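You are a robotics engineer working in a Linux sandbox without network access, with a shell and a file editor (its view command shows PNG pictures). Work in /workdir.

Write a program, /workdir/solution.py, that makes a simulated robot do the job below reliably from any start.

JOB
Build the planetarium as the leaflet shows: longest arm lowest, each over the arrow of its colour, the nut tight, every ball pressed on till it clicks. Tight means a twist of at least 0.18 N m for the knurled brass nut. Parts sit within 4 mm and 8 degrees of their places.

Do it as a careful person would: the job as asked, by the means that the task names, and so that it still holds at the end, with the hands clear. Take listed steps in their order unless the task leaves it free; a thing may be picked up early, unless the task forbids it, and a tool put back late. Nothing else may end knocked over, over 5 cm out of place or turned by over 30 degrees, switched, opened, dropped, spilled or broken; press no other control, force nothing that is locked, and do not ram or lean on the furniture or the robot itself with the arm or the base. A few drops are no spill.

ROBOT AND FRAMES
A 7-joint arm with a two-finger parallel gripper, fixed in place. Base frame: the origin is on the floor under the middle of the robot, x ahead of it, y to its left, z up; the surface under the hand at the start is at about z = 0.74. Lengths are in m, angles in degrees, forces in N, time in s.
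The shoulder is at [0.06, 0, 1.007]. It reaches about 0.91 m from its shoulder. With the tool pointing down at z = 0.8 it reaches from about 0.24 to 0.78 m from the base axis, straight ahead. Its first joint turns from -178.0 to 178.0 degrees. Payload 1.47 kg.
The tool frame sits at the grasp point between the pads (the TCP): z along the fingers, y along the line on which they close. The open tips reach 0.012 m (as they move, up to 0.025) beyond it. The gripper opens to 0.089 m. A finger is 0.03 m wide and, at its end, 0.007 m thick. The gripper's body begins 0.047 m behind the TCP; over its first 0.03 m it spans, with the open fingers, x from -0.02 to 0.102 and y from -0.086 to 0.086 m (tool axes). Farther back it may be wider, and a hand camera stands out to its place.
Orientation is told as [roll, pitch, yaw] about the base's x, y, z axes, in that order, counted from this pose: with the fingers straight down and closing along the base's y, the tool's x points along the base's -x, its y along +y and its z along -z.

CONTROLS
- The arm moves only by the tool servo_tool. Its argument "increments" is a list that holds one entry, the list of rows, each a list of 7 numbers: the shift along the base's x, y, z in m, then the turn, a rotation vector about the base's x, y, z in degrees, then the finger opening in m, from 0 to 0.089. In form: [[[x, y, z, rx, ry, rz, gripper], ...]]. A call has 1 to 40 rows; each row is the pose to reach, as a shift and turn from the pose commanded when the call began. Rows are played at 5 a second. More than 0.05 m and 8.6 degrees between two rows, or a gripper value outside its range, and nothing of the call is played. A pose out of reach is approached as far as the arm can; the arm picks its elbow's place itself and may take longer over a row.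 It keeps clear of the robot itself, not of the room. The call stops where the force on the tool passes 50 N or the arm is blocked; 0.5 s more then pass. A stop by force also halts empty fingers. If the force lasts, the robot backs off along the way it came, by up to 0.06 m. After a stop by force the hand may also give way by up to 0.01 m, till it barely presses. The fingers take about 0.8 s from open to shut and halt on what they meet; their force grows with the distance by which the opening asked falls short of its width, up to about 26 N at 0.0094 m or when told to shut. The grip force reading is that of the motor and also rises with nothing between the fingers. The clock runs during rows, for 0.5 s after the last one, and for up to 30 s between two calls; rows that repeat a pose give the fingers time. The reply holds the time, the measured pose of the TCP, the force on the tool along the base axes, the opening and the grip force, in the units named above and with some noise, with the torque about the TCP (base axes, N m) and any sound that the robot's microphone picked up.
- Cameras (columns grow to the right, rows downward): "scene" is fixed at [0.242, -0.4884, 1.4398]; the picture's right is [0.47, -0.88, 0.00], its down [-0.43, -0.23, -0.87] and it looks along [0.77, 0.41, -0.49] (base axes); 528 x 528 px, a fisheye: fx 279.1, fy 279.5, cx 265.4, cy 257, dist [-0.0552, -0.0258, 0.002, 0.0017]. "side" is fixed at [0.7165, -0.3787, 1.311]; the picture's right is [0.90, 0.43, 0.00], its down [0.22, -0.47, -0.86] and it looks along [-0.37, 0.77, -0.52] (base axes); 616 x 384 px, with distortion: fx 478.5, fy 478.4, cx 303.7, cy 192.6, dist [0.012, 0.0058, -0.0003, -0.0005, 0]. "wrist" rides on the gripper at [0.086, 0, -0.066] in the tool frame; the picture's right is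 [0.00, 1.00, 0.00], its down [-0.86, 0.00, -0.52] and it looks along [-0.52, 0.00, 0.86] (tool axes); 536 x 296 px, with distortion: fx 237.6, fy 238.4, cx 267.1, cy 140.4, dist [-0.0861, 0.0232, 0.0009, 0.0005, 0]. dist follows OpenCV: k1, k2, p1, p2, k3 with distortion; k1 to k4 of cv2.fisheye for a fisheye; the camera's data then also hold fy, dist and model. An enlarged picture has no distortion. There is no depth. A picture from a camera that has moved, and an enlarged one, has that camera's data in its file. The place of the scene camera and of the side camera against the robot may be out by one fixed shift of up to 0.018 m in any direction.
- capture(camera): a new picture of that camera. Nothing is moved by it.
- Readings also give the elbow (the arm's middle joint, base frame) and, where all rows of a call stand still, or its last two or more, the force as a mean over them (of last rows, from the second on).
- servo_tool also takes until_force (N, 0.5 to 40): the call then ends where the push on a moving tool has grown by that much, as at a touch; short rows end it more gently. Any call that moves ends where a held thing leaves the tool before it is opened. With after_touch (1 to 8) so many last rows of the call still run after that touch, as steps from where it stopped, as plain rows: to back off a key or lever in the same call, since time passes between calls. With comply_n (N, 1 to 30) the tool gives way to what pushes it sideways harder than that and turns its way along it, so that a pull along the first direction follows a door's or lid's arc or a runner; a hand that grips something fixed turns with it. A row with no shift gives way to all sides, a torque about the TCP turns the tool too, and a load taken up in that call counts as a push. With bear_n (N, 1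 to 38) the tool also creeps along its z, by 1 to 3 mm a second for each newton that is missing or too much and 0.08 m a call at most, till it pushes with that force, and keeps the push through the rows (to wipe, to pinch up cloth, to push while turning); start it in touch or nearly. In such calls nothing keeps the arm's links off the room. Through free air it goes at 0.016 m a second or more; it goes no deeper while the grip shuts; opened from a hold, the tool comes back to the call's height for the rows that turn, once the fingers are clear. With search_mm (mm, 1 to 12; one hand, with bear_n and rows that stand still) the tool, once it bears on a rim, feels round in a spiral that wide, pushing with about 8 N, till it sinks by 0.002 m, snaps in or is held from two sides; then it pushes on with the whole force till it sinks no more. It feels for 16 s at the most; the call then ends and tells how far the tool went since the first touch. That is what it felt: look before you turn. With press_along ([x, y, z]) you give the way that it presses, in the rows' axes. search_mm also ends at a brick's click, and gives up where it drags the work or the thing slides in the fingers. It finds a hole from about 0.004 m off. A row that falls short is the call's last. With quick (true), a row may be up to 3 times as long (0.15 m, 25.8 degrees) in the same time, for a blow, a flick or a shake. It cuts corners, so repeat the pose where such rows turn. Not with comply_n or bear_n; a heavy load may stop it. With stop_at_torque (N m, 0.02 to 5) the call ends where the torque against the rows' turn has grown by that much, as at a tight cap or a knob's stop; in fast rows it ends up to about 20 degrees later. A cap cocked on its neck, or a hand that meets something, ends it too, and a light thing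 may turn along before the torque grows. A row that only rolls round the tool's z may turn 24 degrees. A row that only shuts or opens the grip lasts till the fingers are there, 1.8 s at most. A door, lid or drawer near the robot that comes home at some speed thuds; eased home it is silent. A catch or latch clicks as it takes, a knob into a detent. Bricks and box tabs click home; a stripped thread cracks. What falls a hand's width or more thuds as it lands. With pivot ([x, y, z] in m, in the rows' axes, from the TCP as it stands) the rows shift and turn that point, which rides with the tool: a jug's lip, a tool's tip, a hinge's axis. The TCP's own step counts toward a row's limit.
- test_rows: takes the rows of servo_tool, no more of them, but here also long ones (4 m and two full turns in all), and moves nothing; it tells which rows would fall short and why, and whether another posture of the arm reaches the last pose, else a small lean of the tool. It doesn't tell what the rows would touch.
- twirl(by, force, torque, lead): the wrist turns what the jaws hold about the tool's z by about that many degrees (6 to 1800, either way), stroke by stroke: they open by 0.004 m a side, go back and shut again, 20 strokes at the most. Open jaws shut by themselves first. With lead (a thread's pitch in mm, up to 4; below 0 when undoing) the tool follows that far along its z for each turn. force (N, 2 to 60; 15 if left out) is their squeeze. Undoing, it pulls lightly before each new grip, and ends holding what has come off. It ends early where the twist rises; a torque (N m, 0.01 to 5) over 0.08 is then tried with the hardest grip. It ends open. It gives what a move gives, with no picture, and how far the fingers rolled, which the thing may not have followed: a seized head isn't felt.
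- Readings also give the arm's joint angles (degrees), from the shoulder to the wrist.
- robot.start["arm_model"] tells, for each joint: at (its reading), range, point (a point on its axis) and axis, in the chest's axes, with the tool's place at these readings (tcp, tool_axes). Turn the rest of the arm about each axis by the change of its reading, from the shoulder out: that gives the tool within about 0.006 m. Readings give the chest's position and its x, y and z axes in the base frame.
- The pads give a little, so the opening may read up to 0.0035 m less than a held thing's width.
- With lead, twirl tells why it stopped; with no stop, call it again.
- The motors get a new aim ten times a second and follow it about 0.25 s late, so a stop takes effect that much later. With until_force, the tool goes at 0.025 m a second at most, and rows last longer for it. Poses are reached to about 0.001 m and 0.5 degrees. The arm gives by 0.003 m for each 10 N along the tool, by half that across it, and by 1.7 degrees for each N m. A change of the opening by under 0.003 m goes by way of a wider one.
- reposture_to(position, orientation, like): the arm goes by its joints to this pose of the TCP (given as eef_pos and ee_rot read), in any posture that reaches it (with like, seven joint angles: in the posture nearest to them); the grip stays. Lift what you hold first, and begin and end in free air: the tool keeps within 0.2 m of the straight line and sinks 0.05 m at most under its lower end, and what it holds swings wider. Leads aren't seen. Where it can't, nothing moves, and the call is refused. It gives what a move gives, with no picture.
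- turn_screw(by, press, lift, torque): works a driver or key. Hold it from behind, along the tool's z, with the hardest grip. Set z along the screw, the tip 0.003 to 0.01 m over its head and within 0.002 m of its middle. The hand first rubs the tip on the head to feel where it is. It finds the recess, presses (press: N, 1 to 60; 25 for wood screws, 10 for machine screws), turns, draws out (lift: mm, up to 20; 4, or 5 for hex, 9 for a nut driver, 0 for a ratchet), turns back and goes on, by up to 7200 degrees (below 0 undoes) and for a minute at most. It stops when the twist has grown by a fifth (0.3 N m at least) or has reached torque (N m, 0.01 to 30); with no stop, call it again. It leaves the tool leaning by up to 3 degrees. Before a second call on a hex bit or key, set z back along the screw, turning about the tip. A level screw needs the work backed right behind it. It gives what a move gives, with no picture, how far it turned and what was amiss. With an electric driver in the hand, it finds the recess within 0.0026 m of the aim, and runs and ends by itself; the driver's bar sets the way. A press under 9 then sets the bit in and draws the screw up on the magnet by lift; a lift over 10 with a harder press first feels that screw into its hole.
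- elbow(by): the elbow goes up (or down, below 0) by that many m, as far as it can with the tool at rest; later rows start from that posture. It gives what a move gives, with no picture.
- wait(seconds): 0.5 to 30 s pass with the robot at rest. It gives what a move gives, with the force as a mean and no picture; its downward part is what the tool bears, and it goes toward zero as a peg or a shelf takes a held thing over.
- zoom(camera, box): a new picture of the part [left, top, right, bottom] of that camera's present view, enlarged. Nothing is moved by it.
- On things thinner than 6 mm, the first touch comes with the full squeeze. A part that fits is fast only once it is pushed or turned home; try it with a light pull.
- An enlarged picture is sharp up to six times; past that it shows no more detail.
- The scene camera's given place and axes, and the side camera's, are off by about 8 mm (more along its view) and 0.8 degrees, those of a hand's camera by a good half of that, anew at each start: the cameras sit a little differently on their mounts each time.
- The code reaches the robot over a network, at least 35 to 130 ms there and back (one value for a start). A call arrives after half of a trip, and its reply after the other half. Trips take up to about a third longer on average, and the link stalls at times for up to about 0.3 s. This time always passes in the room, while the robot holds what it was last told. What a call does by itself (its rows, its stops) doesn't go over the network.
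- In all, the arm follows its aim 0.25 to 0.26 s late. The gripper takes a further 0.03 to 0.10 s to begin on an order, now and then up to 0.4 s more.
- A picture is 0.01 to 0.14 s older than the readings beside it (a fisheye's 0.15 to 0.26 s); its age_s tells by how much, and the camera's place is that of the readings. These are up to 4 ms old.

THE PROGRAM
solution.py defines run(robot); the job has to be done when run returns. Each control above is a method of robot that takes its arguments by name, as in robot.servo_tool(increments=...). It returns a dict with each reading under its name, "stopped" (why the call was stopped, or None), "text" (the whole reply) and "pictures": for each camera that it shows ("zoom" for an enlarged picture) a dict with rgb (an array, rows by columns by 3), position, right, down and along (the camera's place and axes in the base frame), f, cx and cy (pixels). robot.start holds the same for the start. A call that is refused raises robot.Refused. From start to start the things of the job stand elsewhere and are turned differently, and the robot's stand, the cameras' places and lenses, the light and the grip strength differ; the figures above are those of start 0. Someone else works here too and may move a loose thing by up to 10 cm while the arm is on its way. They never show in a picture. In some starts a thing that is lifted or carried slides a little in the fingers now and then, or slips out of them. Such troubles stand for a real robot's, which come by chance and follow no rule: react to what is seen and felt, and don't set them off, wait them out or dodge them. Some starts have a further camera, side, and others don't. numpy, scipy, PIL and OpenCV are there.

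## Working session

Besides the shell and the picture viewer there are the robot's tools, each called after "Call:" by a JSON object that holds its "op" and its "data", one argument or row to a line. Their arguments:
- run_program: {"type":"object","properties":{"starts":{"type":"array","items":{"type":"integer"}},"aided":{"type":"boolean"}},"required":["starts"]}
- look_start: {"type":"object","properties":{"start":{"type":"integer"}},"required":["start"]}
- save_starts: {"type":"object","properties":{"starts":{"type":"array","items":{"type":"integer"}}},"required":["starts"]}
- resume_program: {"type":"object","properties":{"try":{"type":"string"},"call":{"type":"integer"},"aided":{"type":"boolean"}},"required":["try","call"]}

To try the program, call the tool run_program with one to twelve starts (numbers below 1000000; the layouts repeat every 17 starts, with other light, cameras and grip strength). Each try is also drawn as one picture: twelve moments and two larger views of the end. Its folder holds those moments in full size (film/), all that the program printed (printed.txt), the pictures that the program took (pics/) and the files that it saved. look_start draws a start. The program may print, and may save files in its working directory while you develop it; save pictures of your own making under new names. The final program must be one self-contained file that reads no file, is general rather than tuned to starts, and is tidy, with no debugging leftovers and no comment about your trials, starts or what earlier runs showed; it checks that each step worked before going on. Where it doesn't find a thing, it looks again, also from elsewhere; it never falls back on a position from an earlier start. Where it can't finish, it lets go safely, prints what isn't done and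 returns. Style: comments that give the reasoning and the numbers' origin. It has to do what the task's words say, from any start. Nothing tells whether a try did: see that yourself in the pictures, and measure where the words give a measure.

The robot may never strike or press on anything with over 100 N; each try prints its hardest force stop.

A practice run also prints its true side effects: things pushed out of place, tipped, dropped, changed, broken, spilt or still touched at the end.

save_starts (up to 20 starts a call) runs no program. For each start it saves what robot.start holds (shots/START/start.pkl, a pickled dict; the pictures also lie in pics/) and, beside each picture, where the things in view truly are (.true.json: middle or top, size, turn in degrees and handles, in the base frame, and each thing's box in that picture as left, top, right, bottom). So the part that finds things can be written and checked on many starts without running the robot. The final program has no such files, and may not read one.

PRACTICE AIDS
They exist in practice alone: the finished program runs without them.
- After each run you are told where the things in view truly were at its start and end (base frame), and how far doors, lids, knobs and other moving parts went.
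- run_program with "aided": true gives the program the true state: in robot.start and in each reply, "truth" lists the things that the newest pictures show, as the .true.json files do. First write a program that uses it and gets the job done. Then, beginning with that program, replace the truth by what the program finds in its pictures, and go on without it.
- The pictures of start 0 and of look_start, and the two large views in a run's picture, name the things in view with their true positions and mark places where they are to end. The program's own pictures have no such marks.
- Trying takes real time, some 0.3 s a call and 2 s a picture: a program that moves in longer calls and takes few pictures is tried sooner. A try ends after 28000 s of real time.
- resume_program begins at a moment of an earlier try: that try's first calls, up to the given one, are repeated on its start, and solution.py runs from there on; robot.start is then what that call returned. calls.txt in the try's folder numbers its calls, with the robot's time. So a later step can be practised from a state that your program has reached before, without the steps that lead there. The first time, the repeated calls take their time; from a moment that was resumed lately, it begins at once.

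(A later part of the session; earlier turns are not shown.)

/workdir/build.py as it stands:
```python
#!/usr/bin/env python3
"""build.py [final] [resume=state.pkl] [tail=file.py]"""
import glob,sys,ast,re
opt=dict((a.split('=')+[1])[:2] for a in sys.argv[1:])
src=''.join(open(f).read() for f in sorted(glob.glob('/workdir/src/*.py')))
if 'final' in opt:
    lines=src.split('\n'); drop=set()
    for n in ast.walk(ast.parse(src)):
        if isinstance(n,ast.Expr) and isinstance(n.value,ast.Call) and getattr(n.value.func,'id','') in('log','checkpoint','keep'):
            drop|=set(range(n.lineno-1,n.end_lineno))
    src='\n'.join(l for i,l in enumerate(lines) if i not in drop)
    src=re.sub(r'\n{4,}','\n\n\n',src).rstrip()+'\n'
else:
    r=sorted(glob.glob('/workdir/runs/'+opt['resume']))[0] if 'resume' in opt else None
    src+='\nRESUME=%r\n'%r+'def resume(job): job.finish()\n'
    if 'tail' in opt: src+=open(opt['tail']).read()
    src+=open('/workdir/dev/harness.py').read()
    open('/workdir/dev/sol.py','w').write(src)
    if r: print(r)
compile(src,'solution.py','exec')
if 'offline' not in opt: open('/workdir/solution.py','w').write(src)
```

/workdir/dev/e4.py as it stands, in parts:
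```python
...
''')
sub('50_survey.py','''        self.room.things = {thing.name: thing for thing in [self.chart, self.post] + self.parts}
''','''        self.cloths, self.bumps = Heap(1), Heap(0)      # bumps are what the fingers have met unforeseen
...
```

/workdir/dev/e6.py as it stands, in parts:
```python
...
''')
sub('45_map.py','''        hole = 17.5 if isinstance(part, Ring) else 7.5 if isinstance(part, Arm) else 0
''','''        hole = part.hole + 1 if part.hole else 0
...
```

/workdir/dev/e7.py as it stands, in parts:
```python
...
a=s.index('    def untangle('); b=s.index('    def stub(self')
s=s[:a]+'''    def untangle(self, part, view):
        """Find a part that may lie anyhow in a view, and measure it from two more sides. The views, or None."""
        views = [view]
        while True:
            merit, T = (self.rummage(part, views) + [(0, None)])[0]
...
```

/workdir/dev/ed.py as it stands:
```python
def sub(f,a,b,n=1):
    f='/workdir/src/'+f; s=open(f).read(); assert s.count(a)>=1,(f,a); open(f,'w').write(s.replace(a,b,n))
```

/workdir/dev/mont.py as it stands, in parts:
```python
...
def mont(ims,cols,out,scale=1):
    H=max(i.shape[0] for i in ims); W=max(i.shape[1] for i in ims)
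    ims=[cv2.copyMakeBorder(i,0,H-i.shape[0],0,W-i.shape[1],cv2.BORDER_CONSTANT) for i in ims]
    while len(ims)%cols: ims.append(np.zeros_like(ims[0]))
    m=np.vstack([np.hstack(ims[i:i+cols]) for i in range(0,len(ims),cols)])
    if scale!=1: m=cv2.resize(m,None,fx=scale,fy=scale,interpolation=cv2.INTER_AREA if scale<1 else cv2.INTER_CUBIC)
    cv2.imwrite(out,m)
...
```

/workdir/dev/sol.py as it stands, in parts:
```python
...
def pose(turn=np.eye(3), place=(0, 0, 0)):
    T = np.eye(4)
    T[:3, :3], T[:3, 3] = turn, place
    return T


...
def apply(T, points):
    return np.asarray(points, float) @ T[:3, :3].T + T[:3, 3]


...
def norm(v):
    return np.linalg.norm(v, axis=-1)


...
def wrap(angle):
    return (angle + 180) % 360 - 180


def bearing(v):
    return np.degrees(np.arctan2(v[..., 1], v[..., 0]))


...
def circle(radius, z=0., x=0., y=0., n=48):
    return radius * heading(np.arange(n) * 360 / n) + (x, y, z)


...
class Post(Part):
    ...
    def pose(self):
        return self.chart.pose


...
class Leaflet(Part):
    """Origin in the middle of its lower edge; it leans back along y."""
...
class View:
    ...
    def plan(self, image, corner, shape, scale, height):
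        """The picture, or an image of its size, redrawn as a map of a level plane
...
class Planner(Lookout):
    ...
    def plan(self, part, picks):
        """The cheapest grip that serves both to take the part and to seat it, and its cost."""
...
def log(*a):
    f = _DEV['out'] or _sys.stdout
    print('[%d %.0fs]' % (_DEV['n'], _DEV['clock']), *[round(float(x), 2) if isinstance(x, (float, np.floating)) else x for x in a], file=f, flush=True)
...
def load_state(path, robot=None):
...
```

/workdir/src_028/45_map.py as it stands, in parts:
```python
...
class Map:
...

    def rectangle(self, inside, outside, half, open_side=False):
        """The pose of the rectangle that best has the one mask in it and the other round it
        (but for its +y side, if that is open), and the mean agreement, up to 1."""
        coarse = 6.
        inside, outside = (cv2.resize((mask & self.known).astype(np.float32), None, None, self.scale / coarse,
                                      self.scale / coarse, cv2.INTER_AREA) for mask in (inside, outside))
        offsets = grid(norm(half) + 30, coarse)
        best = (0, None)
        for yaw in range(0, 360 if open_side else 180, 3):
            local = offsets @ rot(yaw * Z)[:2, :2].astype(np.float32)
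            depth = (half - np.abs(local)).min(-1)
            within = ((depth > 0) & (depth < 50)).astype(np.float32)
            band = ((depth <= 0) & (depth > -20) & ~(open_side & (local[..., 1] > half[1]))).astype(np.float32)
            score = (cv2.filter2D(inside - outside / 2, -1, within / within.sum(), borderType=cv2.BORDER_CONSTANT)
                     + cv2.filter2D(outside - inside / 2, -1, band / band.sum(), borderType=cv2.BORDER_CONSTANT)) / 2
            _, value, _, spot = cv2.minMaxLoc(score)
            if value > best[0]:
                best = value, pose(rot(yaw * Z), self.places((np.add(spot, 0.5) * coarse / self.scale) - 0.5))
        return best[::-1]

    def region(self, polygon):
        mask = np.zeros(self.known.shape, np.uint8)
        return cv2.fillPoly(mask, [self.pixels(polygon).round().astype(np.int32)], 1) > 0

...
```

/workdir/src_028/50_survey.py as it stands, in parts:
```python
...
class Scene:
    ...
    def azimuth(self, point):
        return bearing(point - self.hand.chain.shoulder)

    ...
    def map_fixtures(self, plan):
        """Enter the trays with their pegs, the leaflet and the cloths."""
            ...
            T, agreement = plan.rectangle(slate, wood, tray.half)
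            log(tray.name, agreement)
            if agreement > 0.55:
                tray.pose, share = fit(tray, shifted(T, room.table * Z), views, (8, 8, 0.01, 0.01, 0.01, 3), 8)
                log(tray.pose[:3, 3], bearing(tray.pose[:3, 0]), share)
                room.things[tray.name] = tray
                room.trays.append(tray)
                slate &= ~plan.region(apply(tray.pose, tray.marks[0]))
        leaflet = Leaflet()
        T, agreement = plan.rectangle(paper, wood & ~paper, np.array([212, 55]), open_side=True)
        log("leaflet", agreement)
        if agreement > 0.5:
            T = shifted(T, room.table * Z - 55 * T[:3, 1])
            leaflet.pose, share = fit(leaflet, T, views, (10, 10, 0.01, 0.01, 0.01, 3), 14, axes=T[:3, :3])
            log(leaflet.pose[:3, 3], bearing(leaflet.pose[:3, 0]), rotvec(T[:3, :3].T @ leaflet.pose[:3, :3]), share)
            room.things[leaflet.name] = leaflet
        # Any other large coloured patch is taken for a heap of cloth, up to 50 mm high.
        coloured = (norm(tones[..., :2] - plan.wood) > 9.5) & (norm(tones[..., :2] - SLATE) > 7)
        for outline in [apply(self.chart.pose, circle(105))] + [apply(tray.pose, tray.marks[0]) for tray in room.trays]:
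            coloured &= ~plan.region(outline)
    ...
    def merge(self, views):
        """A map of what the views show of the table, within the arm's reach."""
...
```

```bash
cd /workdir/dev; cat > e1.py <<'E'
from ed import sub
# leaflet
sub('45_map.py','''    def rectangle(self, inside, outside, half, open_side=False):
        """The pose of the rectangle that best has the one mask in it and the other round it
        (but for its +y side, if that is open), and the mean agreement, up to 1."""
        coarse = 6.
        inside, outside = (cv2.resize((mask & self.known).astype(np.float32), None, None, self.scale / coarse,
                                      self.scale / coarse, cv2.INTER_AREA) for mask in (inside, outside))
''','''    def rectangle(self, inside, outside, half, open_side=False, allowed=True):
        """The pose of the rectangle, with its middle where allowed, that best has the one mask in it
        and the other round it (but for its +y side, if that is open), and the mean agreement, up to 1."""
        coarse = 6.
        inside, outside, allowed = (
            cv2.resize(np.float32(mask), None, None, self.scale / coarse, self.scale / coarse, cv2.INTER_AREA)
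            for mask in (inside & self.known, outside & self.known, np.broadcast_to(allowed, inside.shape)))
''')
sub('45_map.py','cv2.minMaxLoc(score)\n            if value > best[0]:','cv2.minMaxLoc(score * allowed)\n            if value > best[0]:')
sub('50_survey.py','''        leaflet = Leaflet()
        T, agreement = plan.rectangle(paper, wood & ~paper, np.array([212, 55]), open_side=True)
        log("leaflet", agreement)
        if agreement > 0.5:''','''        # The leaflet stands by the base. Farther off, a pale floor past the table's end would pass for it.
        leaflet, near = Leaflet(), plan.region(apply(self.chart.pose, circle(520)))
        T, agreement = plan.rectangle(paper, wood & ~paper, np.array([212, 55]), open_side=True, allowed=near)
        log("leaflet", agreement)
        if agreement > 0.4:''')
E
python3 e1.py; cd ..; python3 build.py offline; cd dev; cat > t22.py <<'E'
"""leaflet: best and best rival"""
from sol import *
import sol,glob
from multiprocessing import Pool
from mont import mont
sol.log=lambda *a:None
def one(f):
    job=load_state(f); s=int(f.split('start')[1].split('/')[0])
    for k in ('leaflet','peg tray','plain tray'): job.room.things.pop(k,None)
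    job.room.trays=[]; plan=job.merge(job.views); rec=[]
    orig=plan.rectangle
    def spy(i,o,h,open_side=False,allowed=True):
        r=orig(i,o,h,open_side,allowed)
        if open_side:
            T=r[0]; away=~plan.region(apply(T,circle(200)))
            r2=orig(i,o,h,True,allowed&away); rec.append((r,r2,i,o))
        return r
    plan.rectangle=spy; job.map_fixtures(plan); (T,a),(T2,b),i,o=rec[0]; c=job.chart.pose[:3,3]
    d=lambda T:'%s d %.0f face %.0f beyond %.0f'%(T[:2,3].round(),norm((T[:3,3]-c)[:2]),wrap(bearing(T[:3,1])-job.azimuth(T[:3,3])),(T[:3,3]-c)@T[:3,1])
    im=cv2.resize(np.uint8(np.dstack([o*150,i*255,plan.known*70])),(300,500),interpolation=cv2.INTER_AREA)
    return 'L%d %d %.2f %s | rival %.2f %s'%(s%17,s,a,d(T),b,d(T2)),im,s
if __name__=='__main__':
    R=Pool(2).map(one,sorted(glob.glob('/workdir/runs/02[3-8]_*/state_*_views.pkl')),1)
    for r in sorted(R,key=lambda r:r[2]%17): print(r[0])
    mont([r[1] for r in R if r[2] in(125,148,142,131,146)],5,'/workdir/v/a.png',1)
E
time python3 t22.py
```

```text
L0 102 0.70 [579. 605.] d 263 face 2 beyond 257 | rival 0.42 [117.  71.] d 450 face 129 beyond 255
L0 119 0.78 [580. 603.] d 263 face 2 beyond 256 | rival 0.61 [-20. 411.] d 393 face 130 beyond 271
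L0 136 0.78 [576. 609.] d 190 face 1 beyond 188 | rival 0.59 [-12. 399.] d 459 face 128 beyond 360
L1 103 0.77 [689. 488.] d 345 face 4 beyond 342 | rival 0.50 [617. 680.] d 444 face -54 beyond 189
L1 103 0.77 [688. 490.] d 346 face 4 beyond 344 | rival 0.55 [478. -98.] d 392 face -125 beyond 206
L1 120 0.78 [689. 491.] d 346 face 4 beyond 344 | rival 0.49 [617. 683.] d 446 face -57 beyond 167
L1 137 0.78 [690. 490.] d 346 face 4 beyond 344 | rival 0.55 [ 540. -182.] d 489 face -120 beyond 194
L1 137 0.78 [690. 490.] d 347 face 4 beyond 345 | rival 0.55 [ 540. -182.] d 490 face -120 beyond 193
L2 104 0.78 [880.  24.] d 231 face 4 beyond 223 | rival 0.58 [322. 324.] d 512 face 132 beyond 322
L2 121 0.79 [877.  48.] d 252 face -0 beyond 248 | rival 0.61 [319. 294.] d 437 face 131 beyond 313
L2 121 0.79 [879.  48.] d 254 face -0 beyond 250 | rival 0.60 [321. 288.] d 431 face 132 beyond 311
L2 138 0.79 [875.  49.] d 250 face -0 beyond 246 | rival 0.60 [323. 349.] d 474 face 130 beyond 289
L3 105 0.85 [724.  37.] d 220 face -6 beyond 210 | rival 0.67 [ 856. -137.] d 365 face 94 beyond -82
L3 122 0.85 [725.  37.] d 221 face -6 beyond 211 | rival 0.66 [ 857. -137.] d 366 face 94 beyond -81
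L3 139 0.82 [723.  37.] d 220 face -6 beyond 209 | rival 0.68 [ 861. -137.] d 370 face 94 beyond -81
L4 106 0.85 [537. 569.] d 218 face 1 beyond 206 | rival 0.60 [489. 773.] d 347 face -97 beyond -76
L4 123 0.84 [539. 571.] d 221 face 1 beyond 208 | rival 0.58 [491. 775.] d 349 face -97 beyond -75
L4 140 0.78 [553. 559.] d 166 face 2 beyond 166 | rival 0.55 [-77. 397.] d 517 face 122 beyond 357
L5 107 0.80 [669. 445.] d 270 face 9 beyond 262 | rival 0.66 [ 519. -203.] d 515 face -111 beyond 302
L5 124 0.80 [672. 445.] d 272 face 9 beyond 264 | rival 0.56 [588. 637.] d 364 face -89 beyond -92
L5 141 0.79 [669. 444.] d 327 face 9 beyond 323 | rival 0.59 [591. 642.] d 434 face -56 beyond 143
L6 108 0.43 [115.  64.] d 388 face 131 beyond 306 | rival 0.43 [745. 514.] d 387 face 14 beyond 369
L6 108 0.67 [745. 509.] d 384 face 14 beyond 365 | rival 0.58 [ 529. -103.] d 419 face -135 beyond 130
L6 125 0.63 [741. 510.] d 382 face 14 beyond 364 | rival 0.59 [ 531. -102.] d 419 face -135 beyond 127
L6 142 0.68 [743. 509.] d 383 face 14 beyond 364 | rival 0.55 [521. -91.] d 406 face -136 beyond 130
L7 109 0.79 [700. 484.] d 266 face 8 beyond 261 | rival 0.51 [622. 676.] d 370 face -56 beyond 105
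L7 126 0.79 [699. 485.] d 266 face 8 beyond 261 | rival 0.53 [621. 677.] d 371 face -53 beyond 122
L7 143 0.79 [695. 485.] d 262 face 8 beyond 258 | rival 0.56 [ 533. -163.] d 500 face -119 beyond 294
L8 110 0.81 [581. 608.] d 255 face -4 beyond 248 | rival 0.63 [-25. 416.] d 393 face 129 beyond 290
L8 127 0.82 [582. 607.] d 256 face -4 beyond 248 | rival 0.57 [-18. 409.] d 387 face 130 beyond 291
L8 144 0.81 [580. 612.] d 256 face -5 beyond 250 | rival 0.60 [-26. 414.] d 394 face 129 beyond 292
L9 111 0.83 [742.   0.] d 172 face -0 beyond 162 | rival 0.61 [ 880. -174.] d 378 face 96 beyond -198
L9 128 0.86 [746.  -1.] d 175 face 0 beyond 166 | rival 0.61 [ 866. -169.] d 364 face 96 beyond -195
L9 145 0.86 [744.  -0.] d 174 face 0 beyond 164 | rival 0.61 [ 864. -168.] d 362 face 96 beyond -194
L10 112 0.78 [582. 597.] d 259 face -4 beyond 259 | rival 0.55 [ 480. -105.] d 517 face -133 beyond 217
L10 129 0.78 [586. 594.] d 259 face -3 beyond 259 | rival 0.54 [-50. 426.] d 457 face 124 beyond 291
L10 146 0.78 [585. 594.] d 259 face -4 beyond 259 | rival 0.55 [ -3. 390.] d 410 face 129 beyond 286
L11 113 0.75 [ 733. -168.] d 212 face 14 beyond 199 | rival 0.58 [841.  42.] d 337 face -84 beyond -88
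L11 113 0.75 [ 728. -168.] d 207 face 14 beyond 194 | rival 0.58 [842.  42.] d 337 face -84 beyond -87
L11 130 0.77 [ 730. -168.] d 210 face 14 beyond 197 | rival 0.59 [826.  36.] d 321 face -84 beyond -84
L11 147 0.78 [ 732. -168.] d 211 face 14 beyond 198 | rival 0.59 [840.  42.] d 336 face -84 beyond -88
L12 114 0.77 [786.  32.] d 208 face 0 beyond 203 | rival 0.57 [222. 332.] d 447 face 119 beyond 344
L12 131 0.78 [786.  31.] d 208 face 1 beyond 203 | rival 0.57 [222. 331.] d 447 face 119 beyond 344
L12 148 0.78 [788.  38.] d 209 face -3 beyond 207 | rival 0.57 [878. 242.] d 346 face -94 beyond -111
L13 115 0.81 [825. 229.] d 204 face -23 beyond 171 | rival 0.66 [273. 349.] d 427 face 124 beyond 358
L13 115 0.81 [824. 229.] d 204 face -23 beyond 170 | rival 0.68 [272. 355.] d 432 face 124 beyond 359
L13 132 0.79 [822. 228.] d 201 face -23 beyond 168 | rival 0.65 [270. 378.] d 445 face 122 beyond 360
L13 149 0.80 [827. 229.] d 206 face -23 beyond 173 | rival 0.66 [269. 355.] d 433 face 124 beyond 362
L14 116 0.84 [594. 521.] d 324 face 1 beyond 321 | rival 0.60 [582. 749.] d 488 face -97 beyond -96
L14 133 0.83 [590. 520.] d 320 face 1 beyond 317 | rival 0.61 [578. 748.] d 485 face -97 beyond -98
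L14 150 0.83 [595. 519.] d 324 face 1 beyond 320 | rival 0.60 [583. 753.] d 492 face -97 beyond -98
L15 100 0.81 [788. 117.] d 274 face -9 beyond 262 | rival 0.58 [224. 321.] d 414 face 120 beyond 287
L15 117 0.80 [787. 118.] d 273 face -9 beyond 261 | rival 0.57 [223. 328.] d 419 face 119 beyond 288
L15 134 0.79 [786. 118.] d 272 face -9 beyond 260 | rival 0.57 [ 228. -362.] d 499 face -118 beyond 277
L15 151 0.81 [790. 118.] d 276 face -9 beyond 264 | rival 0.59 [ 226. -362.] d 500 face -118 beyond 279
L16 101 0.77 [762. -11.] d 215 face 7 beyond 209 | rival 0.58 [822. 187.] d 321 face -59 beyond 73
L16 118 0.77 [764. -11.] d 217 face 7 beyond 211 | rival 0.58 [866. 211.] d 371 face -90 beyond -104
L16 135 0.77 [759.  -5.] d 212 face 6 beyond 207 | rival 0.58 [861. 211.] d 367 face -90 beyond -105
L16 152 0.77 [761.  -5.] d 214 face 6 beyond 209 | rival 0.58 [869. 211.] d 374 face -90 beyond -104
real	1m22.314s
user	2m38.704s
sys	0m0.982s
```

View /workdir/v/a.png

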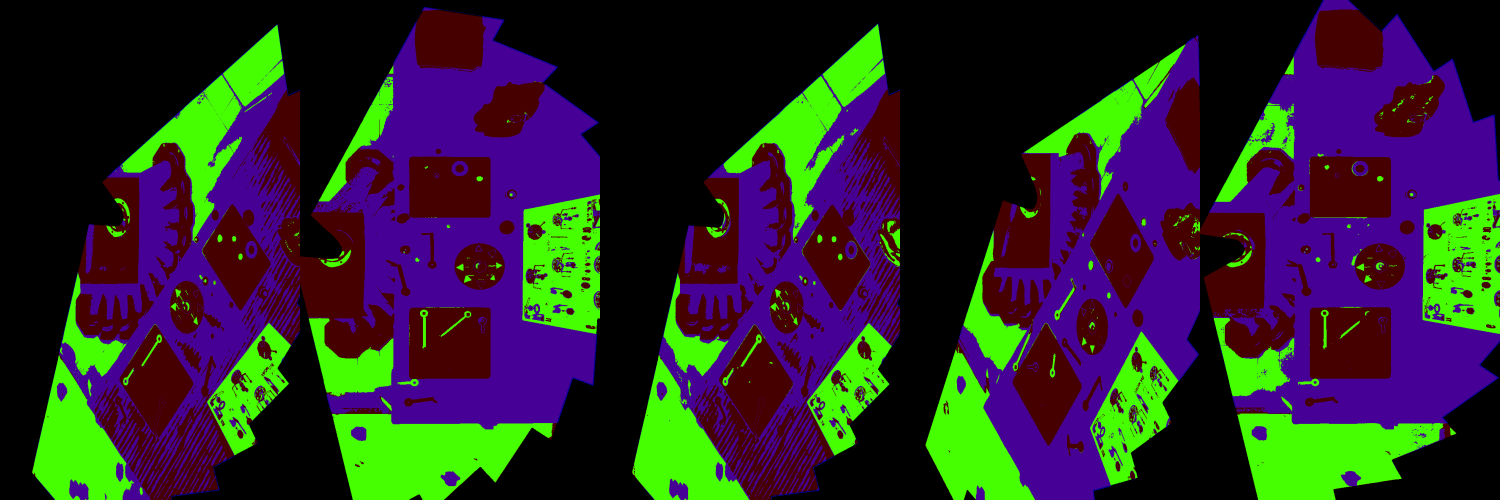

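```bash
cd /workdir; wc -l src/*.py; cat src/60_grasp.py
```

```text
     7 src/00_head.py
   133 src/10_geometry.py
   272 src/15_parts.py
   211 src/20_robot.py
   224 src/30_room.py
   299 src/40_camera.py
   169 src/45_map.py
    83 src/47_tumble.py
   268 src/50_survey.py
   320 src/55_look.py
   260 src/60_grasp.py
   372 src/70_job.py
    15 src/90_run.py
  2633 total


# ------------------------------------------------------------------ choosing a grip

class Grasp:
    """A tool pose that takes a part where it is so wide, and what speaks against it.
    The fingers come down on it from rise mm higher, and go up as far with it."""

    def __init__(self, cost, tool, width):
        self.cost, self.tool, self.width = cost, tool, width
        self.opening, self.rise = OPEN, 42


def approach(tool, rise, back):
    """Poses on the way out from a tool pose: straight up, then back along the fingers."""
    path = [shifted(tool, h * Z) for h in np.linspace(0, rise, int(rise / 14) + 2)]
    return path + [shifted(path[-1], -d * tool[:3, 2]) for d in (back / 2, back) if back]


class Planner(Lookout):
    """Chooses grips and the poses in which parts are brought to their places."""

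    def seat(self, part):
        """The part's pose in the finished model; for a round part, any turn about z will do."""
        if isinstance(part, Arm):
            return self.chart.pose @ pose(rot(part.arrow * Z), (COLLAR + HUB * part.level) * Z)
        if isinstance(part, Nut):
            return self.chart.pose @ pose(place=(COLLAR + HUB * len(ARMS)) * Z)
        if isinstance(part, Ring):
            return pose(place=self.seat(self.balls["yellow"])[:3, 3] - 1.7 * Z)
        carrier = self.carrier(part)
        T = carrier.pose if carrier.seated else self.seat(carrier)
        return pose(place=apply(T, carrier.pins[part.colour]) + part.depth * Z)

    def rise(self, part):
        """How far over its seat a part is clear of what it goes on."""
        if isinstance(part, Arm):
            return POST_TOP - COLLAR - HUB * part.level
        return 20 if isinstance(part, Ring) else 8.5 if isinstance(part, Nut) else 6

    def pinch(self, cost, point, R, width, deep, asides, floor, graze):
        """Grips with the tool's axes R that have the point on the pads: deep mm from their
        tips, or less (down to 2) where the tips would come within graze of the ground
        or the floor given, and so many mm aside from their middle line. The best come first."""
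        reach = finger_reach(width)
        tips = np.array([(x, side * (width / 2 + y), 0) for x in np.linspace(-16, 16, 5)
                         for y in (0, 5, 10, 14) for side in (-1, 1)])
        points = point + (tips + [[(-aside, 0, deep)] for aside in asides]) @ R.T
        lacks = np.maximum(0, (np.maximum(self.room.ground(points), floor) + graze - points[..., 2]).max(1)) / -R[2, 2]
        found = [Grasp(cost + abs(aside) / 15 + 3 * lack / deep, pose(R, point - R @ (aside, 0, reach - deep + lack)), width)
                 for aside, lack in zip(asides, lacks) if deep - lack >= 2]
        return sorted(found, key=lambda grasp: grasp.cost)

    def clear_of(self, arm, tool, opening):
        """Whether the open hand keeps off an arm's own riser and beam."""
        rest = [name for name in self.room.things if name != arm.name]
        return self.room.clearance(tool, opening, rest, tips=12)[0] > 0.8

    def grasps(self, part):
        """The ways to take a part as it lies: each of its holds, with either finger
        on either side and the hand leaning one way or the other."""
        found, ball, tipped = [], isinstance(part, Ball), tilt_of(part.pose) > 20
        overturned = tipped and isinstance(part, Arm)
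        for cost, point, closing, width, deep in part.holds():
            closing = part.pose[:3, :3] @ closing
            if abs(closing[2]) > 0.5:
                continue
            # On the riser of an upright arm, the tips stay over the beam.
            floor = part.pose[2, 3] + 7.5 if width == RISER and not overturned else 0
            for y in (closing, -closing):
                z = unit(y[2] * y - Z)
                for lean in either_way(10, 20, 30, 40, 48) if ball else either_way(15, 33, 40, 48):
                    R = np.column_stack([np.cross(y, z), y, z]) @ rot(lean * Y)
                    asides = either_way(5, 10, 12.5) if tipped else either_way(5, 10) if lean else (0,)
                    options = self.pinch(cost + abs(lean) / 60 + 3 * abs(y[2]), apply(part.pose, point), R, width, deep,
                                         asides, floor, part.graze)
                    found += islice((grasp for grasp in options if not overturned or self.clear_of(part, grasp.tool, width + 8)), 1 + ball)
        return found

    def rate(self, tools, width, rise, back, skip, margin=1.5):
        """For tool poses at which the fingers close or open: a cost (infinite where it can't be
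        done with that margin, there or on the approach) and the opening to use."""
        room, chain = self.room, self.hand.chain
        paths = [approach(tool, rise, back) for tool in tools]
        joints, ok = chain.solve([path[0] for path in paths])
        over, ok_over = chain.solve([shifted(path[-1], 15 * Z) for path in paths], joints)
        ok &= ok_over
        costs, openings = np.full(len(tools), np.inf), np.zeros(len(tools))
        strain = np.maximum(chain.strain(joints), chain.strain(over))
        for i in np.nonzero(ok)[0]:
            path = paths[i]
            shut = room.clearance(path, width, skip, tips=12, horizon=12).min()
            if shut < margin or room.arm_clearance(joints[i])[0] < 10:
                continue
            for spare in (7, 4):
                wide = min(width + 2 * spare, OPEN)
                least = min(shut, room.clearance(path, wide, skip, tips=12, horizon=12).min())
                cost = strain[i] + (12 - least) ** 2 / 25 + (7 - spare) / 6
                if least >= margin and cost < costs[i]:
                    costs[i], openings[i] = cost, wide
                if least >= 12:
                    break
        return costs, openings

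    def placings(self, part, grip, width):
        """(cost, seat, opening) of the best way to bring a part held like this to its seat."""
        seat = self.seat(part)
        seats = [seat] if isinstance(part, Arm) else [seat @ pose(rot(spin * Z)) for spin in range(0, 360, 15)]
        tools = [T @ inverse(grip) for T in seats]
        lean = np.degrees(np.arcsin(np.clip(tools[0][2, 0], -1, 1)))
        # The nut is turned about the tool's axis, so it has to sit on that axis.
        off_axis = isinstance(part, Nut) and (tools[0][2, 2] > -0.997 or abs(grip[0, 3]) > 2)
        out_of_sight = not -25 < grip[0, 3] < 60 or abs(grip[1, 3]) > 20
        # A plan keeps something in hand, since the grip will come out a little different.
        held = grip is part.grip
        if off_axis or out_of_sight or tools[0][2, 2] > -0.6 + 0.06 * held or abs(tools[0][2, 1]) > 0.3 + 0.06 * held:
            return np.inf, seat, OPEN
        costs, openings = self.rate(tools, width, self.rise(part) + 4, 24, [part.name], 0.3 if held else 2.5)
        if isinstance(part, Ball):
            # The camera sees the stub under a ball only if the hand leans to its side.
            costs += max(0, lean + 20) / 8 + max(0, -30 - lean) / 15
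            hovering = [approach(tool, self.rise(part) + 4, 24)[-1] for tool in tools]
            costs += 4 * self.hidden(hovering, [apply(T, grip[:3, 3]) for T in hovering], part.radius + 6, [part.name])
            costs += 3 * self.hidden(hovering, [seat[:3, 3] - part.depth * Z] * len(tools), 8, [part.name, self.carrier(part).name])
        else:
            # A flat part's place in the hand is best seen from above, and an arm
            # held by its beam pivots if the hub catches on the post.
            costs += max(0, -lean) / 6 + 7 * (width < 20) + 7 * (width == RISER)
        best = costs.argmin()
        return costs[best], seats[best], openings[best]

    def picks(self, part):
        """The grips for which the hand has room where the part lies, the best first."""
        options = self.grasps(part)
        for width in {grasp.width for grasp in options}:
            group = [grasp for grasp in options if grasp.width == width]
            costs, openings = self.rate([grasp.tool for grasp in group], width, 6, 0, [part.name])
            for grasp, cost, opening in zip(group, costs, openings):
                grasp.cost, grasp.opening = grasp.cost + cost, opening
        options = [grasp for grasp in options if np.isfinite(grasp.cost) and (
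            not isinstance(part, Arm) or self.clear_of(part, grasp.tool, grasp.opening))]
        for grasp in options:
            load = moved(inverse(grasp.tool) @ part.pose, part.beads)
            rooms = self.room.clearance([shifted(grasp.tool, up * Z) for up in (6, 18, 30, 42, 65, 90)],
                                        grasp.opening, [part.name], load, 12, 12)
            least = rooms[1:].min()
            grasp.rise = 42 if least > min(rooms[0], 3) else 6
            grasp.cost += (12 - max(least, 0)) ** 2 / 40
        return sorted(options, key=lambda grasp: grasp.cost)

    def passable(self, part, grasp):
        """Whether the open hand has a way to the grip, and a way from it with the part."""
        room, T, hover = self.room, part.pose, shifted(grasp.tool, grasp.rise * Z)
        if not self.hand.chain.solve(hover)[1][0] or room.way_out(hover, grasp.opening, None) is None:
            return False
        part.pose = None
        way = room.way_out(hover, grasp.width, moved(inverse(grasp.tool) @ T, part.beads))
        part.pose = T
        return way is not None

    def plan(self, part, picks):
        """The cheapest grip that serves both to take the part and to seat it, and its cost."""
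        best, known, blocked = (np.inf, None), {}, 0
        for grasp in picks:
            if grasp.cost >= best[0] or blocked > 8:
                break
            grip = inverse(grasp.tool) @ part.pose
            # Grips that differ only by a turn about a round part's axis are seated alike.
            key = id(grasp) if isinstance(part, Arm) else (*np.round(grip[:3, 2] * 12), round(grip[0, 3] / 4))
            if key not in known:
                known[key] = self.placings(part, grip, grasp.width)[0]
            if grasp.cost + known[key] < best[0]:
                if self.passable(part, grasp):
                    best = grasp.cost + known[key], grasp
                else:
                    blocked += 1
        return best

    def fenced_in(self, part):
        """Whether the parts that are fitted before it will leave the hand little room to take it."""
        earlier = {other: other.pose for other in self.parts[:self.parts.index(part)]}
        for other in earlier:
            other.pose = self.seat(other)
        model = np.vstack([other.spheres() for other in earlier])
        nearest = norm(part.spheres()[:, None, :2] - model[:, :2]).min()
        fenced = nearest < 110 and not any(grasp.cost < 4 and grasp.rise > 6 for grasp in self.picks(part))
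        log("fenced", part.name, nearest, fenced)
        for other, T in earlier.items():
            other.pose = T
        return fenced

    def any_grip(self, part, picks):
        """The best grip for moving the part; if it is not upright, one in which a lean rights it most."""
        up = part.pose[:3, 2]
        picks = sorted(picks, key=lambda g: g.cost + angle_between(g.tool[:3, 2], -up) / 5 + 8 * abs(g.tool[:3, 1] @ up))
        return next((grasp for grasp in picks[:25] if self.passable(part, grasp)), None)

    def rests(self, part, width, spot):
        """(cost, pose) for ways to let go of the held part at a spot, the best upright.
        One that can't be righted in this grip is brought nearer to it."""
        found = []
        upright = np.degrees(np.arctan2(part.grip[0, 2], -part.grip[2, 2]))
        for lean in [upright] if abs(upright) < 35 else [*range(-50, 51, 10)] + [upright] * int(abs(upright) < 52):
            R = pointing_down(0, lean) @ part.grip[:3, :3]
            if tilt_of(R) < 9:
                R = swing(R[:, 2], Z) @ R
            # It falls the rest of the way if the fingertips are lower than it is.
            tips = corners(-16, 16, -width / 2 - 7, width / 2 + 7, 0, finger_reach(width))
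            height = max(part.height(R), -(apply(inverse(part.grip), tips) @ R[2]).min())
            fall = (height - part.height(R)) / 4
            # A ball that is neither upright nor on its side would topple when let go.
            if isinstance(part, Ball) and tilt_of(R) > 1:
                fall = height - part.radius
            found += [(tilt_of(R) / part.slant + fall, pose(rot(yaw * Z) @ R, spot + height * Z)) for yaw in range(0, 360, 30)]
        least = min(cost for cost, _ in found)
        return [(cost - least, T) for cost, T in found]

    def parking(self, part, width):
        """The pose at which to set the held part down for a better grip, and the opening there."""
        room = self.room
        spheres = np.vstack([room.spheres()] + [moved(self.seat(arm), arm.beads) for arm in self.arms.values()])
        free = np.array([(norm(spheres[:, :2] - spot[:2]) - spheres[:, 3]).min() for spot in self.spots])
        out = norm((self.spots - self.hand.chain.shoulder)[:, :2])
        costs = (np.abs(out - 500) / 100) ** 2 + np.maximum(0, 110 - free) / 25 + norm(self.spots - self.hand.pose[:3, 3]) / 250
        best, weighed = (np.inf, None, None), 0
        while costs.min() < best[0] - 3 and weighed < 10:
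            spot, spot_cost = self.spots[costs.argmin()], costs.min()
            costs[norm(self.spots - spot) < 40] = np.inf
            rests = [(cost, T) for cost, T in self.rests(part, width, spot) if self.level(moved(T, part.beads), spot)]
            if not rests:
                continue
            weighed += best[1] is not None
            tools = [T @ inverse(part.grip) for _, T in rests]
            rated, openings = self.rate(tools, width, 27, 0, [])
            rated += np.where(room.clearance(tools, width, horizon=1) < -1, np.inf, [cost for cost, _ in rests])
            # Which grips the wrist can then reach depends on an arm's turn, so turns well apart are weighed.
            turns, worst = (4, 18) if isinstance(part, Arm) else (2, 12)
            for _ in range(turns):
                i = rated.argmin()
                if spot_cost + rated[i] >= best[0] - 3:
                    break
                part.pose = rest = rests[i][1]
                # How an arm or a nut that is let go aslant will lie can't be foreseen.
                steady = isinstance(part, Ball) or tilt_of(rest) < 1
                total = spot_cost + rated[i] + (min(self.plan(part, self.picks(part))[0], worst) if steady else 0)
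                part.pose, weighed = None, weighed + 1
                log("parking", spot, spot_cost, rated[i], total, tilt_of(rest), bearing(rest[:3, 0]))
                if total < best[0]:
                    best = total, rest, openings[i]
                rated[[apart(T, rest)[1] < 70 for _, T in rests]] = np.inf
        return best[1:]

    def level(self, spheres, spot):
        """Whether spheres lie over free table or tray of the spot's height."""
        middle = spheres[:, :2].mean(0)
        reach = norm(spheres[:, :2] - middle).max() + 50
        others, spots = (near[norm(near[:, :2] - middle) < reach] for near in (self.room.spheres(), self.spots))
        return ((self.room.ground(spheres[:, :3] + circle(10, n=4)[:, None]) == spot[2]).all()
                and norm(spheres[:, None, :2] - spots[:, :2]).min(1).max() < 35
                and (norm(spheres[:, None, :3] - others[:, :3]) - others[:, 3] - spheres[:, 3:] > 12).all())
```

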